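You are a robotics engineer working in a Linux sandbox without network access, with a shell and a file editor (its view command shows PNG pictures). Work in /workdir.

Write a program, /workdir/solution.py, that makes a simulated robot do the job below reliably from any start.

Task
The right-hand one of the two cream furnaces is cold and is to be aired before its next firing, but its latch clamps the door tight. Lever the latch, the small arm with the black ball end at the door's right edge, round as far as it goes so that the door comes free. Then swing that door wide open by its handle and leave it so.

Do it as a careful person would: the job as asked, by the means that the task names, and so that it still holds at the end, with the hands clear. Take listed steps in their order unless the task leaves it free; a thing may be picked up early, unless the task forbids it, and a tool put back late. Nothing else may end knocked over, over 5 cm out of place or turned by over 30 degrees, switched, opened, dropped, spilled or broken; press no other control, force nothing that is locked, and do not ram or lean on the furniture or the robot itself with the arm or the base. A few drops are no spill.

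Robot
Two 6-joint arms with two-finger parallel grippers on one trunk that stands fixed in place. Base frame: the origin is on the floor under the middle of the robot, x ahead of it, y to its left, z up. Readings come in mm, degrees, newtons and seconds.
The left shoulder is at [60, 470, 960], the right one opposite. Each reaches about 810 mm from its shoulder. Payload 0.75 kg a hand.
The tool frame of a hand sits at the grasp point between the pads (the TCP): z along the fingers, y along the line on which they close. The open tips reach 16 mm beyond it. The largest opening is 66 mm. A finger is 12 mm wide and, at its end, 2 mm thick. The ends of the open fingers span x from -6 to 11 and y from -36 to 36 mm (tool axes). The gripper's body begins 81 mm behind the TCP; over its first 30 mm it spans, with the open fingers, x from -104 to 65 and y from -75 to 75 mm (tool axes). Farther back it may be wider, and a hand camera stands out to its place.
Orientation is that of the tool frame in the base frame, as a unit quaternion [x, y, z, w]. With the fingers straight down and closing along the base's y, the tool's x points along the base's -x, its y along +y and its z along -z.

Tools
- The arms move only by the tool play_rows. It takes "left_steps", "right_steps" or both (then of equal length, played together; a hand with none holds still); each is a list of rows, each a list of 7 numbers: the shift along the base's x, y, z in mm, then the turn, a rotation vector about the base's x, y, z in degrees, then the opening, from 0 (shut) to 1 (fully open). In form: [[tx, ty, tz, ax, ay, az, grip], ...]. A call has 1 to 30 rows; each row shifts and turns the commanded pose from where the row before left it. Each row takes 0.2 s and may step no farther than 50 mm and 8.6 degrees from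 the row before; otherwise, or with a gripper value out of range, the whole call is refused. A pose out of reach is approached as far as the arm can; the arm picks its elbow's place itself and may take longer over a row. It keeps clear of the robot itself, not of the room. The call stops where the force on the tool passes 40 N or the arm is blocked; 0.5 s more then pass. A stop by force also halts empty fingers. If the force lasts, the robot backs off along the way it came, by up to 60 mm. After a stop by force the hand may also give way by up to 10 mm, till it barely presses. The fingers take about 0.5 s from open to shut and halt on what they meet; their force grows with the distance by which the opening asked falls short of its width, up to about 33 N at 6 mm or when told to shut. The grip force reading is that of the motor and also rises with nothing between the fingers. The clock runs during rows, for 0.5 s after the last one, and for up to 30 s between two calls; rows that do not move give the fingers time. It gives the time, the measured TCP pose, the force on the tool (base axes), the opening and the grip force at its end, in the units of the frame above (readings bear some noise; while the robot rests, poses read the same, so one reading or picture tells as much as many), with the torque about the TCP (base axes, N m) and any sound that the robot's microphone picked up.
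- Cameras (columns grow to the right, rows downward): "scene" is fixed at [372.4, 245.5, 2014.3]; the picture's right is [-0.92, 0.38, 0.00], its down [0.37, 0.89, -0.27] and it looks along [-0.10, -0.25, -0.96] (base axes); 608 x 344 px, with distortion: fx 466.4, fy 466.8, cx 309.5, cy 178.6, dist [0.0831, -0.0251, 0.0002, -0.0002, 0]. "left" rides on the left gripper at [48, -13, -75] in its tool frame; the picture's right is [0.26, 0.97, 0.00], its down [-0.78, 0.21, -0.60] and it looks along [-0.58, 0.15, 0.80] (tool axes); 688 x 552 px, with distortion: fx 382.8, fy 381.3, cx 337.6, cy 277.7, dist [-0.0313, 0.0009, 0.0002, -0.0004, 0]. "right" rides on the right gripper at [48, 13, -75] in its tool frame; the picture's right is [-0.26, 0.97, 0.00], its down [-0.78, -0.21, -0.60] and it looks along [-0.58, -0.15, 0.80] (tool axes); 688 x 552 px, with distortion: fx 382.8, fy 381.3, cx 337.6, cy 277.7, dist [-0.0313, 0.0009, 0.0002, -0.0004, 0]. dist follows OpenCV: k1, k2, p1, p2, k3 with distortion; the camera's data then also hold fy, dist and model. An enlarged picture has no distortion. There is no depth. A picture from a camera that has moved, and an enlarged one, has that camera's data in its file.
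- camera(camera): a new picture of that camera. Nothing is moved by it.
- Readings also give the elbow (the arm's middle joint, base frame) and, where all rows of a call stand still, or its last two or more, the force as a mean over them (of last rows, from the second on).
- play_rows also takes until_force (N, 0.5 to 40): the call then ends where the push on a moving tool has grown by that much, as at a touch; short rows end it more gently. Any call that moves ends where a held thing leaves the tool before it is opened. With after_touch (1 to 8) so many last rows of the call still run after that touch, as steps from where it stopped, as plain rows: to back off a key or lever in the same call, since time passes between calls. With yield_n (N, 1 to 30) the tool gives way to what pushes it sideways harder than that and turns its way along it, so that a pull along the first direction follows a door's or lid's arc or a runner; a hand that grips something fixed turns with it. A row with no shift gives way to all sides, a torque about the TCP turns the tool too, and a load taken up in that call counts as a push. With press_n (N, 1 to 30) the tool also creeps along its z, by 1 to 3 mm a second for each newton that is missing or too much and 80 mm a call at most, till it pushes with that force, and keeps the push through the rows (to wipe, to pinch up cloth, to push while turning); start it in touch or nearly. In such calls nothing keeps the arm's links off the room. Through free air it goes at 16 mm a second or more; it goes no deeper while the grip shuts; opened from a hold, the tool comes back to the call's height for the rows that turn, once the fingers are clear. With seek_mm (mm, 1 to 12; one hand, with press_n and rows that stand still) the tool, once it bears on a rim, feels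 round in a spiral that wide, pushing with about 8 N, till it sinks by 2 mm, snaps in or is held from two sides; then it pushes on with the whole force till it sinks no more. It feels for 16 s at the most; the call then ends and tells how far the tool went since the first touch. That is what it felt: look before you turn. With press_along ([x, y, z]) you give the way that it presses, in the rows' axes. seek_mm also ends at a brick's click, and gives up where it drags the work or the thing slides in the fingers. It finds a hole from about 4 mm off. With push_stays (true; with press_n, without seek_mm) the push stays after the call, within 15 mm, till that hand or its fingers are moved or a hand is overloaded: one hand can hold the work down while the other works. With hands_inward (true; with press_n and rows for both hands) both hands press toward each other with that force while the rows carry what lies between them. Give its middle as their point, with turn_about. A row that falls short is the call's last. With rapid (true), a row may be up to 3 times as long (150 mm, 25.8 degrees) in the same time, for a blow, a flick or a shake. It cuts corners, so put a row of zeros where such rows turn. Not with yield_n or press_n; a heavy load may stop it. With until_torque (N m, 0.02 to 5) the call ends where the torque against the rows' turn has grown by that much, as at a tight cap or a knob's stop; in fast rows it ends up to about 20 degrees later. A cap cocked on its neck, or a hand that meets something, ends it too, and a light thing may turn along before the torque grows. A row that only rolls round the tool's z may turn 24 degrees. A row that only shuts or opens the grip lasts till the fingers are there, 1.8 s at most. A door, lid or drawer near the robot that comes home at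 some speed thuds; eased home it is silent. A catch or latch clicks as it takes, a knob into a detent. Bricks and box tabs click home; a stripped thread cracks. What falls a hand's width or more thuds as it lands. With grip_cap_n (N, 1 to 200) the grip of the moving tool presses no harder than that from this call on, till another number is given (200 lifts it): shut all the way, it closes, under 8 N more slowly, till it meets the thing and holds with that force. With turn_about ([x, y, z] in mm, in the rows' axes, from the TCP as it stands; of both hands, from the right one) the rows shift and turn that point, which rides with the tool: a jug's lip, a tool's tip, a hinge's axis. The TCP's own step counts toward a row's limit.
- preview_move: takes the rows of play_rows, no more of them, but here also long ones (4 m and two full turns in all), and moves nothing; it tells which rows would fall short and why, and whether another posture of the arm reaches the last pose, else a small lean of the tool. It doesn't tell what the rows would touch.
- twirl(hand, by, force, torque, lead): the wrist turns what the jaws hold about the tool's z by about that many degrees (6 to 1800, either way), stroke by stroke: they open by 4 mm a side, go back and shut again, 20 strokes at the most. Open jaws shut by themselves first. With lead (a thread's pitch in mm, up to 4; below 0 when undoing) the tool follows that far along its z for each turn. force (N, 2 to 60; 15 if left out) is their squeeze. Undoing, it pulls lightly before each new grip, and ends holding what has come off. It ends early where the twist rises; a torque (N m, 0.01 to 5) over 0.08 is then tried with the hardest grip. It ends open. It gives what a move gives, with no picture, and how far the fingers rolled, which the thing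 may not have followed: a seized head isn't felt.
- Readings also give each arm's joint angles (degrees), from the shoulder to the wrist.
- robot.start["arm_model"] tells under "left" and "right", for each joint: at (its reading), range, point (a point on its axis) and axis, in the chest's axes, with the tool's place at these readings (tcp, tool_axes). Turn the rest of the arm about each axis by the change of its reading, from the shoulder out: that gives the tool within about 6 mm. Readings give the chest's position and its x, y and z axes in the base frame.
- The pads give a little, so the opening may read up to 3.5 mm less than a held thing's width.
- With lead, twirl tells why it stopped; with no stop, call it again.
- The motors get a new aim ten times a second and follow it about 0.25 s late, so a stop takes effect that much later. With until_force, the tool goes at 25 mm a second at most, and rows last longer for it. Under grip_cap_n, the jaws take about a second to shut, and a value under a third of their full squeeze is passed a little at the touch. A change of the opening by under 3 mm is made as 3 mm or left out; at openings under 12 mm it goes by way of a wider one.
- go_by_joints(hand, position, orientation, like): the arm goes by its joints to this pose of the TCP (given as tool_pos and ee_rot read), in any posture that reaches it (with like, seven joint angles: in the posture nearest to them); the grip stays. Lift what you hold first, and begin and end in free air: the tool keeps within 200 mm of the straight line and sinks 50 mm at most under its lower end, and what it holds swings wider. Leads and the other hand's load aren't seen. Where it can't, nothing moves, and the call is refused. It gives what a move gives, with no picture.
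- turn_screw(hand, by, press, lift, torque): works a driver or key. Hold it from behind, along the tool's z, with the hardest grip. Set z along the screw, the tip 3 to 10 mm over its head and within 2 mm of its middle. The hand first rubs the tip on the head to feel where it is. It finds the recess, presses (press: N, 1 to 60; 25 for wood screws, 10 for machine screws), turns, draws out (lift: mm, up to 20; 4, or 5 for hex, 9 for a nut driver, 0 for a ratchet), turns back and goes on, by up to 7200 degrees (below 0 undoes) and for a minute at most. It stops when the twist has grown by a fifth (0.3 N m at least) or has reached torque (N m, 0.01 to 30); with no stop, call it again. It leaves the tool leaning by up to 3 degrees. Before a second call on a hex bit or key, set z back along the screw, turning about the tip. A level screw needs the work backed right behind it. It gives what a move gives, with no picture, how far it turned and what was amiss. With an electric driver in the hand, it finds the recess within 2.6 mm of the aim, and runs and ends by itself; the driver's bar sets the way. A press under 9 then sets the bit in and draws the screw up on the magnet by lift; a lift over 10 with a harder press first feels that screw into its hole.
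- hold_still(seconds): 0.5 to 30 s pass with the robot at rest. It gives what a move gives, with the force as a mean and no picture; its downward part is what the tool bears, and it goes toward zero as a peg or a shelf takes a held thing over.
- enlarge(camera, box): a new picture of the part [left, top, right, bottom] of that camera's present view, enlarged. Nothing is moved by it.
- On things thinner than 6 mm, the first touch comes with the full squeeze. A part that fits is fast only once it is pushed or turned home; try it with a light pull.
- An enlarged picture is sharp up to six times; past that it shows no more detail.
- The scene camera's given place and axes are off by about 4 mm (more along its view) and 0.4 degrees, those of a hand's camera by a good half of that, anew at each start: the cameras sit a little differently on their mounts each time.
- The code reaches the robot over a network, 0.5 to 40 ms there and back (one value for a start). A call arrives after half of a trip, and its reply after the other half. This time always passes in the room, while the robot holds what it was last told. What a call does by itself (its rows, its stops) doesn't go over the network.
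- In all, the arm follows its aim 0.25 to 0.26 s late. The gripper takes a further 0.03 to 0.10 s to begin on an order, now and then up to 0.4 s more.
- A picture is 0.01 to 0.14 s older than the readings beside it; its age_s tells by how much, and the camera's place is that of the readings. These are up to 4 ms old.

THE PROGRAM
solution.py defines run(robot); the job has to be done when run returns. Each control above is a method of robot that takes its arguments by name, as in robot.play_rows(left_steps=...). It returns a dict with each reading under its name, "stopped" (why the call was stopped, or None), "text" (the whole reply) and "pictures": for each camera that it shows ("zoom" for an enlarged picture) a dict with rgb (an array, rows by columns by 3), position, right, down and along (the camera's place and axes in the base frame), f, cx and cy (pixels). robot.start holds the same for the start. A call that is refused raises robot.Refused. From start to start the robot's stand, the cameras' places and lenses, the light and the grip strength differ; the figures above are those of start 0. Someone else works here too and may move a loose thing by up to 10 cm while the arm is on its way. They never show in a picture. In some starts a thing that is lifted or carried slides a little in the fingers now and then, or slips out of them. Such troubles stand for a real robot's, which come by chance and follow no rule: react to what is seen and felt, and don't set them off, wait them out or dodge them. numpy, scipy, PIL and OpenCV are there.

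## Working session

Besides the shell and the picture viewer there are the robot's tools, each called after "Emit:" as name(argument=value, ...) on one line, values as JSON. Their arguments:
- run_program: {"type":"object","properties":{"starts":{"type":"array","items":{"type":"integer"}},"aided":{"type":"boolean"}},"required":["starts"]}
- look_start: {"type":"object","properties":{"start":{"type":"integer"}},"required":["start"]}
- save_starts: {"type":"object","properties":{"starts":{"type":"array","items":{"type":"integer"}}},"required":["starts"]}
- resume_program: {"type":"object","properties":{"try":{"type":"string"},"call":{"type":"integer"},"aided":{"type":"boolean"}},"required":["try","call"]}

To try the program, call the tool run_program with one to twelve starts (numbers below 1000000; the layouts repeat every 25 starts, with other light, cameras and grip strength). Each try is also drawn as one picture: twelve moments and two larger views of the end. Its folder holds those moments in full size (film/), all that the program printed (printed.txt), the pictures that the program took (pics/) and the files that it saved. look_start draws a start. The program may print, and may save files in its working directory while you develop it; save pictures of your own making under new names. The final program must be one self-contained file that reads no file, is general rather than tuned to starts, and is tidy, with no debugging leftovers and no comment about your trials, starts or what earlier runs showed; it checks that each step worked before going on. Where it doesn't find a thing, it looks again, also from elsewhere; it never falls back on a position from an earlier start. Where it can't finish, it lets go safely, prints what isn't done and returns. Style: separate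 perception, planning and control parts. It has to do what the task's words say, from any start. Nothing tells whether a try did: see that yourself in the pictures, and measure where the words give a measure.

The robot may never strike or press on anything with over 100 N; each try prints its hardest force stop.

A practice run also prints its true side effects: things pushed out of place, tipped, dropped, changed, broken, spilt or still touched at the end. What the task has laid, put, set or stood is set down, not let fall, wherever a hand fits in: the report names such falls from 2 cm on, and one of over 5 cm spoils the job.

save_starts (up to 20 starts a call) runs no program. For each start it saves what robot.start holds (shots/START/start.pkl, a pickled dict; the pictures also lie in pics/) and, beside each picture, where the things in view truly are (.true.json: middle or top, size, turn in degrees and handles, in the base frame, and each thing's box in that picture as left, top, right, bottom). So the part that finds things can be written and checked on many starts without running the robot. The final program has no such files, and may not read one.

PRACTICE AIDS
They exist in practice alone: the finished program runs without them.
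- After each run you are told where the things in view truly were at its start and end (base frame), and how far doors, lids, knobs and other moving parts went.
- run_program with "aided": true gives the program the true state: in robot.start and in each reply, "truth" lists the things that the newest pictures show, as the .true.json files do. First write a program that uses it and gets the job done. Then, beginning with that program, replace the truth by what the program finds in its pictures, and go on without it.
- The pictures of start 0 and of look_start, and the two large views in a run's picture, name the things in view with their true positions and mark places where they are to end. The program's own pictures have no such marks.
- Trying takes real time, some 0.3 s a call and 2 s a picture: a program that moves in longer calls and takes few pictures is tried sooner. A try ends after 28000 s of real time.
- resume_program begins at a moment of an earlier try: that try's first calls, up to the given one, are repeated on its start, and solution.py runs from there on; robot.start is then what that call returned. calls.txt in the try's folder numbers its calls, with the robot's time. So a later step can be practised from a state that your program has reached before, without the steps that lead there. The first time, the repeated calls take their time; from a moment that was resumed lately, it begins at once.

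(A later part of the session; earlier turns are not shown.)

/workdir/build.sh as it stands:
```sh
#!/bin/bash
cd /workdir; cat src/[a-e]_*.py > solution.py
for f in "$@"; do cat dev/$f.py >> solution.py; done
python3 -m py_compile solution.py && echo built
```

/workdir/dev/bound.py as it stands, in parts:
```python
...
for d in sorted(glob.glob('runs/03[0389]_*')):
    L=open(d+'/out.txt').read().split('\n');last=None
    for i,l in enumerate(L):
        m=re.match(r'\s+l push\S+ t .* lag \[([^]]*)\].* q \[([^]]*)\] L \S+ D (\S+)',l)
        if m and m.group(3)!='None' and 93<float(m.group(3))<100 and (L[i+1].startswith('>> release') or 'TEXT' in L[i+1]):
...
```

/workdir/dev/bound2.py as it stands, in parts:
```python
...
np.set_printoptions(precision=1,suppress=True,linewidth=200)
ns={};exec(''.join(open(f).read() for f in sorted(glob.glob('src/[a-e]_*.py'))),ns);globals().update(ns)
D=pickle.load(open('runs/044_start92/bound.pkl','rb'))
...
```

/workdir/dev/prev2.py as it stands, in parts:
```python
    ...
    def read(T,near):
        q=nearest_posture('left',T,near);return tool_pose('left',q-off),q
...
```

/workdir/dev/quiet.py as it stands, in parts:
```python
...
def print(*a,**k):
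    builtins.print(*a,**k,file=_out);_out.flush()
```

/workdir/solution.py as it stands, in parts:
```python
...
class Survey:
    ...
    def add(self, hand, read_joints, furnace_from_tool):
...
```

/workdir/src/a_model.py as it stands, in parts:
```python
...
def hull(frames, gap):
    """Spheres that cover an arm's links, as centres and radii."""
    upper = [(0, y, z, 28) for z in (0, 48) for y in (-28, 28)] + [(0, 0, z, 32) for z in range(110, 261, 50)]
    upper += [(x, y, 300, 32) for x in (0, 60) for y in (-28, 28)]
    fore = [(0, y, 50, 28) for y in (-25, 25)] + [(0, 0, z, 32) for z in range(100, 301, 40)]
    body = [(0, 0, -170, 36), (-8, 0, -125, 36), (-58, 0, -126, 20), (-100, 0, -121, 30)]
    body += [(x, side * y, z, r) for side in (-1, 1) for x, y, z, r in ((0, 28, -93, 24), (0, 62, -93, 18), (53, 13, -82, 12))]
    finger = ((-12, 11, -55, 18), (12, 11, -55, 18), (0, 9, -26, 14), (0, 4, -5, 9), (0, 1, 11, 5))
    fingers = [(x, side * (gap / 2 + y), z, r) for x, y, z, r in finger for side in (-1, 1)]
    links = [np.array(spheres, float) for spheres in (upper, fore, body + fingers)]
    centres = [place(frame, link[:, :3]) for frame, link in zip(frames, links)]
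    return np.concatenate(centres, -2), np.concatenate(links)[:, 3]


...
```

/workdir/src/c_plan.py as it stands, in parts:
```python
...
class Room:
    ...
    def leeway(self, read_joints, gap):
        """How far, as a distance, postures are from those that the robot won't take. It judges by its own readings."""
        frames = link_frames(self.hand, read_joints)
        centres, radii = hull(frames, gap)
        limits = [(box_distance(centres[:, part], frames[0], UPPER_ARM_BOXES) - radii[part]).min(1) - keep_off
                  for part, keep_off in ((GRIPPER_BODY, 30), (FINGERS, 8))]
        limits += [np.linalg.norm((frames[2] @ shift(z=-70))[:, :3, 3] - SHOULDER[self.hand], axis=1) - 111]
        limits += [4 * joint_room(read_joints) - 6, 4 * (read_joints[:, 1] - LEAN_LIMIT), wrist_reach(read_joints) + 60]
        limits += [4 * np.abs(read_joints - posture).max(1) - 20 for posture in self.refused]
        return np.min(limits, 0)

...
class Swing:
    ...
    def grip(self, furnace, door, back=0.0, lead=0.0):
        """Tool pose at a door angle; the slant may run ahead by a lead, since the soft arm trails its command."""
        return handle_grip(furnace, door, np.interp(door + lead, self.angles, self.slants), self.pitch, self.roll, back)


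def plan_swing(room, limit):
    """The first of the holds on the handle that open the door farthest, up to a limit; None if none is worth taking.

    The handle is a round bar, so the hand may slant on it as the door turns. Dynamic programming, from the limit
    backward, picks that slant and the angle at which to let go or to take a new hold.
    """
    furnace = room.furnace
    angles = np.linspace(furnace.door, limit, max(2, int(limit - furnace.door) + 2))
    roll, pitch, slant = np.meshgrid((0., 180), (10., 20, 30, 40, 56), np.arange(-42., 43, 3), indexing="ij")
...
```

```bash
cd /workdir && cat > dev/worth.py <<'E'
import glob,re,sys,numpy as np
src=''.join(open(f).read() for f in sorted(glob.glob('src/[a-e]_*.py')))
cases=[]
for d in sorted(glob.glob('runs/039_*')+glob.glob('runs/040_*')+glob.glob('runs/045_*')):
    l=[l for l in open(d+'/out.txt') if l.startswith('<< pull_door')][0]
    b=[np.array(x.replace(',',' ').split(),float) for x in re.findall(r'\[([^]]*)\]',l)]
    cases.append((d[5:],b[0],b[1][2],b[2]))
cases=[c for c in cases if c[1][0]<450]
old="[(0, y, z, 28) for z in (0, 48) for y in (-28, 28)]"
assert old in src
V=lambda y,r: src.replace(old,"[(0, y, z, %d) for z in (0, 48) for y in (-%d, %d)]"%(r,y,y))
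for name,s0 in [(a,V(*map(int,a.split(',')))) for a in sys.argv[1:]]:
    ns={};exec(s0,ns)
    out=[]
    for d,pos,yaw,off in cases:
        F=ns['Furnace'](ns['pose'](pos)@ns['turn'](ns['Z'],yaw),27.6,120);t=d[-2:]+':'
        for _ in range(3):
            R=ns['Room']('left',F,ns['REST'],off,[])
            s=ns['plan_swing'](R,110)
            if s is None: break
            t+=f' {s.angles[-1]:.1f}/p{s.pitch:.0f}s{s.slants[-1]:.0f}';F.door=s.angles[-1];last=s
        q=ns['postures']('left',last.grip(F,F.door,45));q=q[ns['joint_room'](q)>-2]
        t+=' q'+str(q[:,:2].round().tolist())+' rest%d'%ns['resting'](R)[0]
        out.append(t)
    print(name,'\n  '.join(['']+out),flush=True)
E
nproc; (python3 dev/worth.py 28,28 > /tmp/w1 & python3 dev/worth.py 32,32 > /tmp/w2 & python3 dev/worth.py 34,34 >/tmp/w3 & wait); cat /tmp/w1 /tmp/w2 /tmp/w3
```

```text
2
28,28 
  33: 81.2/p40s30 97.1/p56s-33 q[[-19.0, -51.0], [161.0, -94.0]] rest-15
  40: 83.2/p40s36 98.1/p56s-42 q[[-7.0, -46.0], [173.0, -98.0]] rest0
  42: 77.2/p40s3 96.1/p56s-42 q[[-2.0, -48.0]] rest-15
  44: 83.2/p40s36 98.1/p56s-33 q[[-17.0, -52.0], [163.0, -94.0], [163.0, -94.0]] rest-15
  49: 82.2/p40s33 98.1/p56s-36 q[[-14.0, -51.0], [166.0, -95.0]] rest-15
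  67: 77.2/p40s0 97.1/p56s-42 q[[-2.0, -46.0]] rest0
  69: 83.2/p40s36 98.1/p56s-33 q[[-18.0, -51.0], [162.0, -95.0], [162.0, -95.0]] rest-15
  42: 77.2/p40s3 96.1/p56s-36 q[[-7.0, -50.0], [173.0, -96.0]] rest-15
  44: 82.2/p40s30 98.1/p56s-33 q[[-17.0, -52.0], [163.0, -94.0], [163.0, -94.0]] rest-15
  58: 80.2/p40s21 98.1/p56s-30 q[[-21.0, -52.0], [159.0, -95.0], [159.0, -95.0]] rest-15
  92: 77.2/p40s3 96.1/p56s-39 q[[-5.0, -49.0], [175.0, -97.0]] rest-15
  42: 77.2/p40s3 96.1/p56s-36 q[[-7.0, -50.0], [173.0, -96.0]] rest-15
  58: 80.2/p40s21 98.1/p56s-30 q[[-21.0, -52.0], [159.0, -94.0], [159.0, -94.0]] rest-15
  65: 84.2/p40s39 98.1/p56s-39 q[[-9.0, -47.0], [171.0, -97.0]] rest0
  67: 77.2/p40s0 97.1/p56s-39 q[[-6.0, -47.0], [174.0, -98.0]] rest0
  74: 81.2/p40s30 98.1/p56s-33 q[[-19.0, -52.0], [161.0, -94.0], [161.0, -94.0]] rest-15
  92: 77.2/p40s0 96.1/p56s-36 q[[-7.0, -50.0], [173.0, -96.0]] rest-15
32,32 
  33: 81.2/p40s30 96.1/p56s-33 q[[-17.0, -52.0], [163.0, -94.0]] rest-15
  40: 83.2/p40s36 96.1/p56s-36 q[[-10.0, -50.0], [170.0, -95.0]] rest-15
  42: 77.2/p40s3 96.1/p56s-42 q[[-2.0, -48.0]] rest-15
  44: 83.2/p40s36 97.1/p56s-33 q[[-15.0, -53.0], [165.0, -94.0], [165.0, -94.0]] rest0
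  49: 82.2/p40s33 97.1/p56s-33 q[[-16.0, -53.0], [164.0, -93.0], [164.0, -93.0]] rest0
  67: 77.2/p40s0 97.1/p56s-42 q[[-2.0, -46.0]] rest0
  69: 83.2/p40s36 97.1/p56s-33 q[[-16.0, -52.0], [164.0, -94.0], [164.0, -94.0]] rest-15
  42: 77.2/p40s3 96.1/p56s-36 q[[-7.0, -50.0], [173.0, -96.0]] rest-15
  44: 82.2/p40s30 97.1/p56s-33 q[[-15.0, -53.0], [165.0, -93.0], [165.0, -93.0]] rest0
  58: 80.2/p40s21 97.1/p56s-30 q[[-20.0, -53.0], [160.0, -94.0], [160.0, -94.0]] rest-15
  92: 77.2/p40s3 96.1/p56s-39 q[[-5.0, -49.0], [175.0, -97.0]] rest-15
  42: 77.2/p40s3 96.1/p56s-36 q[[-7.0, -50.0], [173.0, -96.0]] rest-15
  58: 80.2/p40s21 97.1/p56s-30 q[[-20.0, -53.0], [160.0, -94.0], [160.0, -94.0]] rest-15
  65: 84.2/p40s39 97.1/p56s-36 q[[-11.0, -49.0], [169.0, -96.0]] rest0
  67: 77.2/p40s0 97.1/p56s-39 q[[-6.0, -47.0], [174.0, -98.0]] rest0
  74: 81.2/p40s30 96.1/p56s-30 q[[-19.0, -55.0], [161.0, -92.0], [161.0, -92.0]] rest0
  92: 77.2/p40s0 96.1/p56s-36 q[[-7.0, -50.0], [173.0, -96.0]] rest-15
34,34 
  33: 95.1/p40s-42 q[[-18.0, -39.0]] rest-15
  40: 83.2/p40s36 96.1/p56s-36 q[[-10.0, -50.0], [170.0, -95.0]] rest-15
  42: 77.2/p40s3 96.1/p56s-42 q[[-2.0, -48.0]] rest-15
  44: 83.2/p40s36 96.1/p56s-30 q[[-17.0, -55.0], [163.0, -92.0], [163.0, -92.0]] rest0
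  49: 82.2/p40s33 96.1/p56s-30 q[[-17.0, -55.0], [163.0, -92.0], [163.0, -92.0]] rest0
  67: 77.2/p40s0 97.1/p56s-42 q[[-2.0, -46.0]] rest0
  69: 83.2/p40s36 96.1/p56s-33 q[[-14.0, -53.0], [166.0, -93.0], [166.0, -93.0]] rest0
  42: 77.2/p40s3 96.1/p56s-36 q[[-7.0, -50.0], [173.0, -96.0]] rest-15
  44: 82.2/p40s30 96.1/p56s-30 q[[-17.0, -55.0], [163.0, -92.0], [163.0, -92.0]] rest0
  58: 80.2/p40s21 96.1/p56s-30 q[[-18.0, -54.0], [162.0, -93.0], [162.0, -93.0]] rest-15
  92: 77.2/p40s3 96.1/p56s-39 q[[-5.0, -49.0], [175.0, -97.0]] rest-15
  42: 77.2/p40s3 96.1/p56s-36 q[[-7.0, -50.0], [173.0, -96.0]] rest-15
  58: 80.2/p40s21 96.1/p56s-30 q[[-18.0, -54.0], [162.0, -93.0], [162.0, -93.0]] rest-15
  65: 84.2/p40s39 96.1/p56s-33 q[[-12.0, -51.0], [168.0, -95.0]] rest-15
  67: 77.2/p40s0 97.1/p56s-39 q[[-6.0, -47.0], [174.0, -98.0]] rest0
  74: 81.2/p40s30 96.1/p56s-33 q[[-16.0, -54.0], [164.0, -93.0], [164.0, -93.0]] rest0
  92: 77.2/p40s0 96.1/p56s-36 q[[-7.0, -50.0], [173.0, -96.0]] rest-15
```

```bash
cd /workdir && (python3 dev/worth.py 33,33 > /tmp/w1 & python3 dev/worth.py 32,34 > /tmp/w2 & wait); cat /tmp/w1 /tmp/w2 | cut -c1-70
```

```text
33,33 
  33: 95.1/p40s-42 q[[-18.0, -39.0]] rest-15
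  40: 83.2/p40s36 96.1/p56s-36 q[[-10.0, -50.0], [170.0, -95.0]] rest-
  42: 77.2/p40s3 96.1/p56s-42 q[[-2.0, -48.0]] rest-15
  44: 83.2/p40s36 96.1/p56s-30 q[[-17.0, -55.0], [163.0, -92.0], [163.
  49: 82.2/p40s33 96.1/p56s-30 q[[-17.0, -55.0], [163.0, -92.0], [163.
  67: 77.2/p40s0 97.1/p56s-42 q[[-2.0, -46.0]] rest0
  69: 83.2/p40s36 96.1/p56s-30 q[[-18.0, -54.0], [162.0, -93.0], [162.
  42: 77.2/p40s3 96.1/p56s-36 q[[-7.0, -50.0], [173.0, -96.0]] rest-15
  44: 82.2/p40s30 97.1/p56s-33 q[[-15.0, -53.0], [165.0, -93.0], [165.
  58: 80.2/p40s21 96.1/p56s-27 q[[-21.0, -55.0], [159.0, -92.0], [159.
  92: 77.2/p40s3 96.1/p56s-39 q[[-5.0, -49.0], [175.0, -97.0]] rest-15
  42: 77.2/p40s3 96.1/p56s-36 q[[-7.0, -50.0], [173.0, -96.0]] rest-15
  58: 80.2/p40s21 96.1/p56s-27 q[[-21.0, -55.0], [159.0, -92.0], [159.
  65: 84.2/p40s39 96.1/p56s-33 q[[-12.0, -51.0], [168.0, -95.0]] rest-
  67: 77.2/p40s0 97.1/p56s-39 q[[-6.0, -47.0], [174.0, -98.0]] rest0
  74: 81.2/p40s30 96.1/p56s-33 q[[-16.0, -54.0], [164.0, -93.0], [164.
  92: 77.2/p40s0 96.1/p56s-36 q[[-7.0, -50.0], [173.0, -96.0]] rest-15
32,34 
  33: 95.1/p40s-42 q[[-18.0, -39.0]] rest-15
  40: 83.2/p40s36 96.1/p56s-36 q[[-10.0, -50.0], [170.0, -95.0]] rest-
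  42: 77.2/p40s3 96.1/p56s-42 q[[-2.0, -48.0]] rest-15
  44: 83.2/p40s36 96.1/p56s-30 q[[-17.0, -55.0], [163.0, -92.0], [163.
  49: 82.2/p40s33 96.1/p56s-30 q[[-17.0, -55.0], [163.0, -92.0], [163.
  67: 77.2/p40s0 97.1/p56s-42 q[[-2.0, -46.0]] rest0
  69: 83.2/p40s36 96.1/p56s-30 q[[-18.0, -54.0], [162.0, -93.0], [162.
  42: 77.2/p40s3 96.1/p56s-36 q[[-7.0, -50.0], [173.0, -96.0]] rest-15
  44: 82.2/p40s30 97.1/p56s-33 q[[-15.0, -53.0], [165.0, -93.0], [165.
  58: 80.2/p40s21 96.1/p56s-27 q[[-21.0, -55.0], [159.0, -92.0], [159.
  92: 77.2/p40s3 96.1/p56s-39 q[[-5.0, -49.0], [175.0, -97.0]] rest-15
  42: 77.2/p40s3 96.1/p56s-36 q[[-7.0, -50.0], [173.0, -96.0]] rest-15
  58: 80.2/p40s21 96.1/p56s-27 q[[-21.0, -55.0], [159.0, -92.0], [159.
  65: 84.2/p40s39 96.1/p56s-33 q[[-12.0, -51.0], [168.0, -95.0]] rest-
  67: 77.2/p40s0 97.1/p56s-39 q[[-6.0, -47.0], [174.0, -98.0]] rest0
  74: 81.2/p40s30 96.1/p56s-33 q[[-16.0, -54.0], [164.0, -93.0], [164.
  92: 77.2/p40s0 96.1/p56s-36 q[[-7.0, -50.0], [173.0, -96.0]] rest-15
```

```bash
cd /workdir && (python3 dev/worth.py 33,32 > /tmp/w1 & python3 dev/worth.py 34,31 > /tmp/w2 & wait); cat /tmp/w1 /tmp/w2 | cut -c1-55
```

```text
33,32 
  33: 81.2/p40s30 96.1/p56s-33 q[[-17.0, -52.0], [163.0
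  40: 83.2/p40s36 96.1/p56s-36 q[[-10.0, -50.0], [170.0
  42: 77.2/p40s3 96.1/p56s-42 q[[-2.0, -48.0]] rest-15
  44: 83.2/p40s36 97.1/p56s-33 q[[-15.0, -53.0], [165.0
  49: 82.2/p40s33 97.1/p56s-33 q[[-16.0, -53.0], [164.0
  67: 77.2/p40s0 97.1/p56s-42 q[[-2.0, -46.0]] rest0
  69: 83.2/p40s36 96.1/p56s-30 q[[-18.0, -54.0], [162.0
  42: 77.2/p40s3 96.1/p56s-36 q[[-7.0, -50.0], [173.0, 
  44: 82.2/p40s30 97.1/p56s-33 q[[-15.0, -53.0], [165.0
  58: 80.2/p40s21 96.1/p56s-27 q[[-21.0, -55.0], [159.0
  92: 77.2/p40s3 96.1/p56s-39 q[[-5.0, -49.0], [175.0, 
  42: 77.2/p40s3 96.1/p56s-36 q[[-7.0, -50.0], [173.0, 
  58: 80.2/p40s21 96.1/p56s-27 q[[-21.0, -55.0], [159.0
  65: 84.2/p40s39 97.1/p56s-36 q[[-11.0, -49.0], [169.0
  67: 77.2/p40s0 97.1/p56s-39 q[[-6.0, -47.0], [174.0, 
  74: 81.2/p40s30 96.1/p56s-30 q[[-19.0, -55.0], [161.0
  92: 77.2/p40s0 96.1/p56s-36 q[[-7.0, -50.0], [173.0, 
34,31 
  33: 81.2/p40s30 96.1/p56s-33 q[[-17.0, -52.0], [163.0
  40: 83.2/p40s36 96.1/p56s-36 q[[-10.0, -50.0], [170.0
  42: 77.2/p40s3 96.1/p56s-42 q[[-2.0, -48.0]] rest-15
  44: 83.2/p40s36 97.1/p56s-33 q[[-15.0, -53.0], [165.0
  49: 82.2/p40s33 97.1/p56s-33 q[[-16.0, -53.0], [164.0
  67: 77.2/p40s0 97.1/p56s-42 q[[-2.0, -46.0]] rest0
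  69: 83.2/p40s36 96.1/p56s-30 q[[-18.0, -54.0], [162.0
  42: 77.2/p40s3 96.1/p56s-36 q[[-7.0, -50.0], [173.0, 
  44: 82.2/p40s30 97.1/p56s-33 q[[-15.0, -53.0], [165.0
  58: 80.2/p40s21 96.1/p56s-27 q[[-21.0, -55.0], [159.0
  92: 77.2/p40s3 96.1/p56s-39 q[[-5.0, -49.0], [175.0, 
  42: 77.2/p40s3 96.1/p56s-36 q[[-7.0, -50.0], [173.0, 
  58: 80.2/p40s21 96.1/p56s-27 q[[-21.0, -55.0], [159.0
  65: 84.2/p40s39 97.1/p56s-36 q[[-11.0, -49.0], [169.0
  67: 77.2/p40s0 97.1/p56s-39 q[[-6.0, -47.0], [174.0, 
  74: 81.2/p40s30 96.1/p56s-30 q[[-19.0, -55.0], [161.0
  92: 77.2/p40s0 96.1/p56s-36 q[[-7.0, -50.0], [173.0, 
```

```bash
cd /workdir && sed -i 's/\[(0, y, z, 28) for z in (0, 48) for y in (-28, 28)\]/[(0, y, z, 32) for z in (0, 48) for y in (-33, 33)]/' src/a_model.py && grep -n "for z in (0, 48)" src/a_model.py && ./build.sh hooks
```

```text
141:    upper = [(0, y, z, 32) for z in (0, 48) for y in (-33, 33)] + [(0, 0, z, 32) for z in range(110, 261, 50)]
built
```

Emit:
run_program(starts=[58,33,49,92,1], aided=true)

```text
start 58: the program ran to its end; ended at 219 s after 185 calls; force stops 0; side effects: none; picture: runs/047_start58/film.png
truly, at the start (base frame, mm): right furnace latch middle [352.0, -81.0, 1066.0], turned to -0.0 degrees (shut 0.0, open 120.0); right furnace door middle [396.0, 108.0, 1073.0], turned to 0.0 degrees (shut 0.0, open 110.0); left furnace latch middle [352.0, 453.0, 1066.0], turned to -0.0 degrees (shut 0.0, open 120.0); left furnace door middle [396.0, 642.0, 1073.0], turned to 0.0 degrees (shut 0.0, open 110.0)
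truly, at the end (base frame, mm): right furnace latch middle [352.0, -114.0, 1085.0], turned to 120.0 degrees (shut 0.0, open 120.0); right furnace door middle [210.0, 314.0, 1073.0], turned to 95.9 degrees (shut 0.0, open 110.0); left furnace latch middle [352.0, 453.0, 1066.0], turned to -0.0 degrees (shut 0.0, open 120.0); left furnace door middle [396.0, 642.0, 1073.0], turned to 0.0 degrees (shut 0.0, open 110.0)
truly, parts that move: right furnace latch turns from 0 (shut) to 120 (open) degrees: -0 at the start, -0 to 120 on the way, 120 at the end; right furnace door turns from 0 (shut) to 110 (open) degrees: 0 at the start, 0 to 95.9 on the way, 95.9 at the end; left furnace latch turns from 0 (shut) to 120 (open) degrees: -0 at the start, -0 to -0 on the way, -0 at the end; left furnace door turns from 0 (shut) to 110 (open) degrees: 0 at the start, 0 to 0 on the way, 0 at the end; left furnace controller power switch turns from 0 (shut) to 24 (open) degrees: 24 at the start, 24 to 24 on the way, 24 at the end; right furnace controller start key slides from 0 (shut) to 3 (open) mm: -0 at the start, -0 to -0 on the way, -0 at the end; right furnace controller stop key slides from 0 (shut) to 3 (open) mm: -0 at the start, -0 to -0 on the way, -0 at the end; right furnace controller heat dial turns from 0 (shut) to 120 (open) degrees: 0 at the start, 0 to 0 on the way, 0 at the end
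Done: the latch is at 120 degrees and the door stands open at 96.

start 33: the program ran to its end; ended at 221 s after 185 calls; force stops 0; side effects: none; picture: runs/047_start33/film.png
truly, at the start (base frame, mm): right furnace latch middle [352.0, -81.0, 1066.0], turned to -0.0 degrees (shut 0.0, open 120.0); right furnace door middle [396.0, 108.0, 1073.0], turned to 0.0 degrees (shut 0.0, open 110.0); right furnace controller stop key middle [481.0, 175.0, 1342.0], slid to -0.0 (shut 0.0, open 3.0); right furnace controller start key middle [481.0, 208.0, 1342.0], slid to -0.0 (shut 0.0, open 3.0); right furnace controller heat dial middle [474.0, 65.0, 1366.0], turned to 0.0 degrees (shut 0.0, open 120.0); right furnace controller power switch middle [483.0, -35.0, 1367.0], turned to 24.0 degrees (shut 0.0, open 24.0); left furnace latch middle [352.0, 453.0, 1066.0], turned to -0.0 degrees (shut 0.0, open 120.0); right furnace controller middle [644.0, 100.0, 1360.0], turned -90.0 degrees
truly, at the end (base frame, mm): right furnace latch middle [352.0, -114.0, 1085.0], turned to 120.0 degrees (shut 0.0, open 120.0); right furnace door middle [210.0, 314.0, 1073.0], turned to 95.7 degrees (shut 0.0, open 110.0); left furnace latch middle [352.0, 453.0, 1066.0], turned to -0.0 degrees (shut 0.0, open 120.0); left furnace door middle [396.0, 642.0, 1073.0], turned to 0.0 degrees (shut 0.0, open 110.0); left furnace controller power switch middle [483.0, 499.0, 1367.0], turned to 24.0 degrees (shut 0.0, open 24.0)
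truly, parts that move: right furnace latch turns from 0 (shut) to 120 (open) degrees: -0 at the start, -0 to 120 on the way, 120 at the end; right furnace door turns from 0 (shut) to 110 (open) degrees: 0 at the start, 0 to 95.7 on the way, 95.7 at the end; right furnace controller stop key slides from 0 (shut) to 3 (open) mm: -0 at the start, -0 to -0 on the way, -0 at the end; right furnace controller start key slides from 0 (shut) to 3 (open) mm: -0 at the start, -0 to -0 on the way, -0 at the end; right furnace controller heat dial turns from 0 (shut) to 120 (open) degrees: 0 at the start, 0 to 0 on the way, 0 at the end; right furnace controller power switch turns from 0 (shut) to 24 (open) degrees: 24 at the start, 24 to 24 on the way, 24 at the end; left furnace latch turns from 0 (shut) to 120 (open) degrees: -0 at the start, -0 to -0 on the way, -0 at the end; left furnace controller power switch turns from 0 (shut) to 24 (open) degrees: 24 at the start, 24 to 24 on the way, 24 at the end
Done: the latch is at 119 degrees and the door stands open at 96.

start 49: the program ran to its end; ended at 213 s after 175 calls; force stops 0; side effects: none; picture: runs/047_start49/film.png
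truly, at the start (base frame, mm): right furnace latch middle [352.0, -81.0, 1066.0], turned to -0.0 degrees (shut 0.0, open 120.0); right furnace door middle [396.0, 108.0, 1073.0], turned to 0.0 degrees (shut 0.0, open 110.0); left furnace latch middle [352.0, 453.0, 1066.0], turned to -0.0 degrees (shut 0.0, open 120.0); left furnace door middle [396.0, 642.0, 1073.0], turned to 0.0 degrees (shut 0.0, open 110.0); left furnace controller power switch middle [483.0, 499.0, 1367.0], turned to 24.0 degrees (shut 0.0, open 24.0); left furnace controller heat dial middle [474.0, 599.0, 1366.0], turned to 0.0 degrees (shut 0.0, open 120.0); left furnace controller stop key middle [481.0, 709.0, 1342.0], slid to -0.0 (shut 0.0, open 3.0); right furnace controller start key middle [481.0, 208.0, 1342.0], slid to -0.0 (shut 0.0, open 3.0); left furnace controller start key middle [481.0, 742.0, 1342.0], slid to -0.0 (shut 0.0, open 3.0); right furnace controller stop key middle [481.0, 175.0, 1342.0], slid to -0.0 (shut 0.0, open 3.0); left furnace controller middle [644.0, 634.0, 1360.0], turned -90.0 degrees
truly, at the end (base frame, mm): right furnace latch middle [352.0, -114.0, 1085.0], turned to 120.0 degrees (shut 0.0, open 120.0); right furnace door middle [210.0, 320.0, 1073.0], turned to 97.8 degrees (shut 0.0, open 110.0); left furnace latch middle [352.0, 453.0, 1066.0], turned to -0.0 degrees (shut 0.0, open 120.0); left furnace door middle [396.0, 642.0, 1073.0], turned to 0.0 degrees (shut 0.0, open 110.0); left furnace controller power switch middle [483.0, 499.0, 1367.0], turned to 24.0 degrees (shut 0.0, open 24.0); left furnace controller heat dial middle [474.0, 599.0, 1366.0], turned to 0.0 degrees (shut 0.0, open 120.0); left furnace controller stop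 key middle [481.0, 709.0, 1342.0], slid to -0.0 (shut 0.0, open 3.0)
truly, parts that move: right furnace latch turns from 0 (shut) to 120 (open) degrees: -0 at the start, -0 to 120 on the way, 120 at the end; right furnace door turns from 0 (shut) to 110 (open) degrees: 0 at the start, 0 to 97.8 on the way, 97.8 at the end; left furnace latch turns from 0 (shut) to 120 (open) degrees: -0 at the start, -0 to -0 on the way, -0 at the end; left furnace door turns from 0 (shut) to 110 (open) degrees: 0 at the start, 0 to 0 on the way, 0 at the end; left furnace controller power switch turns from 0 (shut) to 24 (open) degrees: 24 at the start, 24 to 24 on the way, 24 at the end; left furnace controller heat dial turns from 0 (shut) to 120 (open) degrees: 0 at the start, 0 to 0 on the way, 0 at the end; left furnace controller stop key slides from 0 (shut) to 3 (open) mm: -0 at the start, -0 to -0 on the way, -0 at the end; right furnace controller start key slides from 0 (shut) to 3 (open) mm: -0 at the start, -0 to -0 on the way, -0 at the end
Done: the latch is at 120 degrees and the door stands open at 98.

start 92: the program ran to its end; ended at 220 s after 183 calls; force stops 0; side effects: none; picture: runs/047_start92/film.png
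truly, at the start (base frame, mm): right furnace latch middle [352.0, -81.0, 1066.0], turned to -0.0 degrees (shut 0.0, open 120.0); right furnace door middle [396.0, 108.0, 1073.0], turned to 0.0 degrees (shut 0.0, open 110.0); right furnace controller stop key middle [481.0, 175.0, 1342.0], slid to -0.0 (shut 0.0, open 3.0); right furnace controller start key middle [481.0, 208.0, 1342.0], slid to -0.0 (shut 0.0, open 3.0); right furnace controller heat dial middle [474.0, 65.0, 1366.0], turned to 0.0 degrees (shut 0.0, open 120.0); right furnace controller power switch middle [483.0, -35.0, 1367.0], turned to 24.0 degrees (shut 0.0, open 24.0); left furnace latch middle [352.0, 453.0, 1066.0], turned to -0.0 degrees (shut 0.0, open 120.0); right furnace controller middle [644.0, 100.0, 1360.0], turned -90.0 degrees
truly, at the end (base frame, mm): right furnace latch middle [352.0, -114.0, 1085.0], turned to 120.0 degrees (shut 0.0, open 120.0); right furnace door middle [210.0, 317.0, 1073.0], turned to 96.7 degrees (shut 0.0, open 110.0); left furnace latch middle [352.0, 453.0, 1066.0], turned to -0.0 degrees (shut 0.0, open 120.0); left furnace door middle [396.0, 642.0, 1073.0], turned to 0.0 degrees (shut 0.0, open 110.0); left furnace controller power switch middle [483.0, 499.0, 1367.0], turned to 24.0 degrees (shut 0.0, open 24.0)
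truly, parts that move: right furnace latch turns from 0 (shut) to 120 (open) degrees: -0 at the start, -0 to 120 on the way, 120 at the end; right furnace door turns from 0 (shut) to 110 (open) degrees: 0 at the start, 0 to 96.7 on the way, 96.7 at the end; right furnace controller stop key slides from 0 (shut) to 3 (open) mm: -0 at the start, -0 to -0 on the way, -0 at the end; right furnace controller start key slides from 0 (shut) to 3 (open) mm: -0 at the start, -0 to -0 on the way, -0 at the end; right furnace controller heat dial turns from 0 (shut) to 120 (open) degrees: 0 at the start, 0 to 0 on the way, 0 at the end; right furnace controller power switch turns from 0 (shut) to 24 (open) degrees: 24 at the start, 24 to 24 on the way, 24 at the end; left furnace latch turns from 0 (shut) to 120 (open) degrees: -0 at the start, -0 to -0 on the way, -0 at the end; left furnace controller power switch turns from 0 (shut) to 24 (open) degrees: 24 at the start, 24 to 24 on the way, 24 at the end
Done: the latch is at 119 degrees and the door stands open at 97.

start 1: the program ran to its end; ended at 201 s after 162 calls; force stops 0; side effects: none; picture: runs/047_start1/film.png
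truly, at the start (base frame, mm): right furnace latch middle [502.0, -131.0, 1066.0], turned to -0.0 degrees (shut 0.0, open 120.0); right furnace door middle [546.0, 58.0, 1073.0], turned to 0.0 degrees (shut 0.0, open 110.0); left furnace latch middle [502.0, 403.0, 1066.0], turned to -0.0 degrees (shut 0.0, open 120.0); left furnace door middle [546.0, 592.0, 1073.0], turned to 0.0 degrees (shut 0.0, open 110.0)
truly, at the end (base frame, mm): right furnace latch middle [502.0, -164.0, 1085.0], turned to 120.0 degrees (shut 0.0, open 120.0); right furnace door middle [370.0, 309.0, 1073.0], turned to 110.0 degrees (shut 0.0, open 110.0); left furnace latch middle [502.0, 403.0, 1066.0], turned to -0.0 degrees (shut 0.0, open 120.0); left furnace door middle [546.0, 592.0, 1073.0], turned to 0.0 degrees (shut 0.0, open 110.0)
truly, parts that move: right furnace latch turns from 0 (shut) to 120 (open) degrees: -0 at the start, -0 to 120 on the way, 120 at the end; right furnace door turns from 0 (shut) to 110 (open) degrees: 0 at the start, 0 to 110 on the way, 110 at the end; left furnace latch turns from 0 (shut) to 120 (open) degrees: -0 at the start, -0 to -0 on the way, -0 at the end; left furnace door turns from 0 (shut) to 110 (open) degrees: 0 at the start, 0 to 0 on the way, 0 at the end; left furnace controller heat dial turns from 0 (shut) to 120 (open) degrees: 0 at the start, 0 to 0 on the way, 0 at the end; left furnace controller power switch turns from 0 (shut) to 24 (open) degrees: 24 at the start, 24 to 24 on the way, 24 at the end; right furnace controller start key slides from 0 (shut) to 3 (open) mm: -0 at the start, -0 to -0 on the way, -0 at the end; right furnace controller heat dial turns from 0 (shut) to 120 (open) degrees: 0 at the start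, 0 to 0 on the way, 0 at the end
Done: the latch is at 121 degrees and the door stands open at 110.
```

```bash
cd /workdir && grep -c STOP runs/047_*/out.txt; python3 dev/sum.py runs/047_* | cut -c1-220 | head -70
```

```text
runs/047_start1/out.txt:0
runs/047_start33/out.txt:0
runs/047_start49/out.txt:0
runs/047_start58/out.txt:0
runs/047_start92/out.txt:0
047_start1 #1 m.85 e2 #2 m.93 e8 #3 m.94 e10 #4 m.92 e40 #5 m.85 e24 #6 m.92 e25 gap33.5 [19 pushes max 15 -> L120.0 D0.0] #8 m.92 e2 l121.2(g125.0) 
  hold right  -0., 28.,  30.0,  0.0,  0., 0. #9 m.94 e3 gap7.8 [10 pushes max 3 -> L120.0 D27.2] 
  hold left  27.3, 110.,  40.0,  0.0,  3., 9. #11 m.84 e6 d26.5(g27.3) door 27.2>26.9@144.7 gap7.4 [29 pushes max 4 -> L120.0 D110.0] #13 m.93 e8 d109.8(g108.6)
047_start33 #1 m.56 e16 #2 m.94 e10 #3 m.92 e29 #4 m.89 e4 #5 m.90 e18 gap33.3 [22 pushes max 20 -> L120.0 D0.0] #7 m.88 e2 l119.1(g125.5) 
  hold right  -0., 28.,  30.0,  0.0,  0., 12. #8 m.92 e3 gap7.5 [11 pushes max 4 -> L120.0 D28.8] 
  hold left  28.1, 82.,  40.0,  0.0,  3., 33. #10 m.81 e3 d28.7(g28.1) gap7.8 [15 pushes max 3 -> L120.0 D82.5] 
  hold left  82.2, 96.1,  56.0,  180.0,  -21., -33. #12 m.84 e4 d82.6(g82.2) gap7.8 [4 pushes max 3 -> L120.0 D95.7] #14 m.93 e2 d95.9(g95.8)
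047_start49 #1 m.96 e4 #2 m.89 e13 #3 m.87 e33 #4 m.91 e15 gap33.2 [17 pushes max 16 -> L120.0 D0.0] #6 m.88 e4 l120.0(g125.6) 
  hold right  -0., 28.,  30.0,  0.0,  0., 12. #7 m.92 e8 gap7.7 [10 pushes max 3 -> L120.0 D27.7] 
  hold left  27.9, 79.3,  40.0,  0.0,  3., 18. #9 m.80 e9 d27.4(g27.9) door 27.7>26.9@144.8 gap7.7 [15 pushes max 3 -> L120.0 D79.6] 
  hold left  79.8, 97.4,  56.0,  180.0,  -21., -33. #11 m.89 e5 d79.2(g79.8) gap8.0 [5 pushes max 3 -> L120.0 D97.7] #13 m.94 e4 d97.9(g97.5)
047_start58 #1 m.91 e6 #2 m.91 e29 #3 m.89 e6 #4 m.88 e21 gap33.6 [22 pushes max 24 -> L120.0 D0.0] #6 m.90 e3 l119.9(g121.1) 
  hold right  -0., 28.,  30.0,  0.0,  0., 12. #7 m.90 e6 gap7.8 [11 pushes max 5 -> L120.0 D27.6] 
  hold left  27.6, 81.2,  40.0,  0.0,  3., 27. #9 m.80 e2 d27.2(g27.6) gap6.0 [16 pushes max 3 -> L120.0 D82.3] 
  hold left  81.1, 96.,  56.0,  180.0,  -18., -27. #11 m.83 e8 d81.6(g81.1) door 82.3>82.0@185.2 door 82.0>81.7@187.5 gap7.8 [5 pushes max 3 -> L120.0 D95.9] #13 m.94 e6 d95.6(g95.5)
047_start92 #1 m.91 e11 #2 m.95 e70 #3 m.89 e12 #4 m.84 e3 gap33.2 [20 pushes max 24 -> L120.0 D0.0] #6 m.93 e4 l119.1(g122.0) 
  hold right  0., 28.,  30.0,  0.0,  0., 12. #7 m.88 e3 gap5.7 [12 pushes max 10 -> L120.0 D28.1] 
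  hold left  27.8, 77.3,  40.0,  0.0,  3., 3. #9 m.80 e3 d27.8(g27.8) gap7.8 [14 pushes max 3 -> L120.0 D78.2] 
  hold left  77.4, 96.2,  56.0,  180.0,  -21., -39. #11 m.87 e2 d76.8(g77.4) gap8.4 [6 pushes max 3 -> L120.0 D96.7] #13 m.93 e11 d97.0(g95.1)
```

```bash
cd /workdir && ./build.sh && python3 - <<'E'
import ast,re
s=open('solution.py').read();t=ast.parse(s)
names=set()
for n in ast.walk(t):
    if isinstance(n,(ast.FunctionDef,ast.ClassDef)): names.add(n.name)
    if isinstance(n,ast.Name) and isinstance(n.ctx,ast.Store): names.add(n.id)
    if isinstance(n,ast.Attribute) and isinstance(n.ctx,ast.Store): names.add(n.attr)
    if isinstance(n,ast.arg): names.add(n.arg)
    if isinstance(n,ast.alias): names.add((n.asname or n.name).split('.')[0])
print([n for n in sorted(names) if len(re.findall(r'\b'+n+r'\b',s))<2])
print(len(s.splitlines()),max(map(len,s.splitlines())),[w for w in ('truth','open(','dbg','pickle','imwrite','start 0') if w in s])
E
grep -n "open(" solution.py; python3 -m pyflakes solution.py 2>&1 | head
```

```text
built
[]
1125 136 ['open(']
1080:    def door_is_wide_open(self):
python3.13: No module named pyflakes
```

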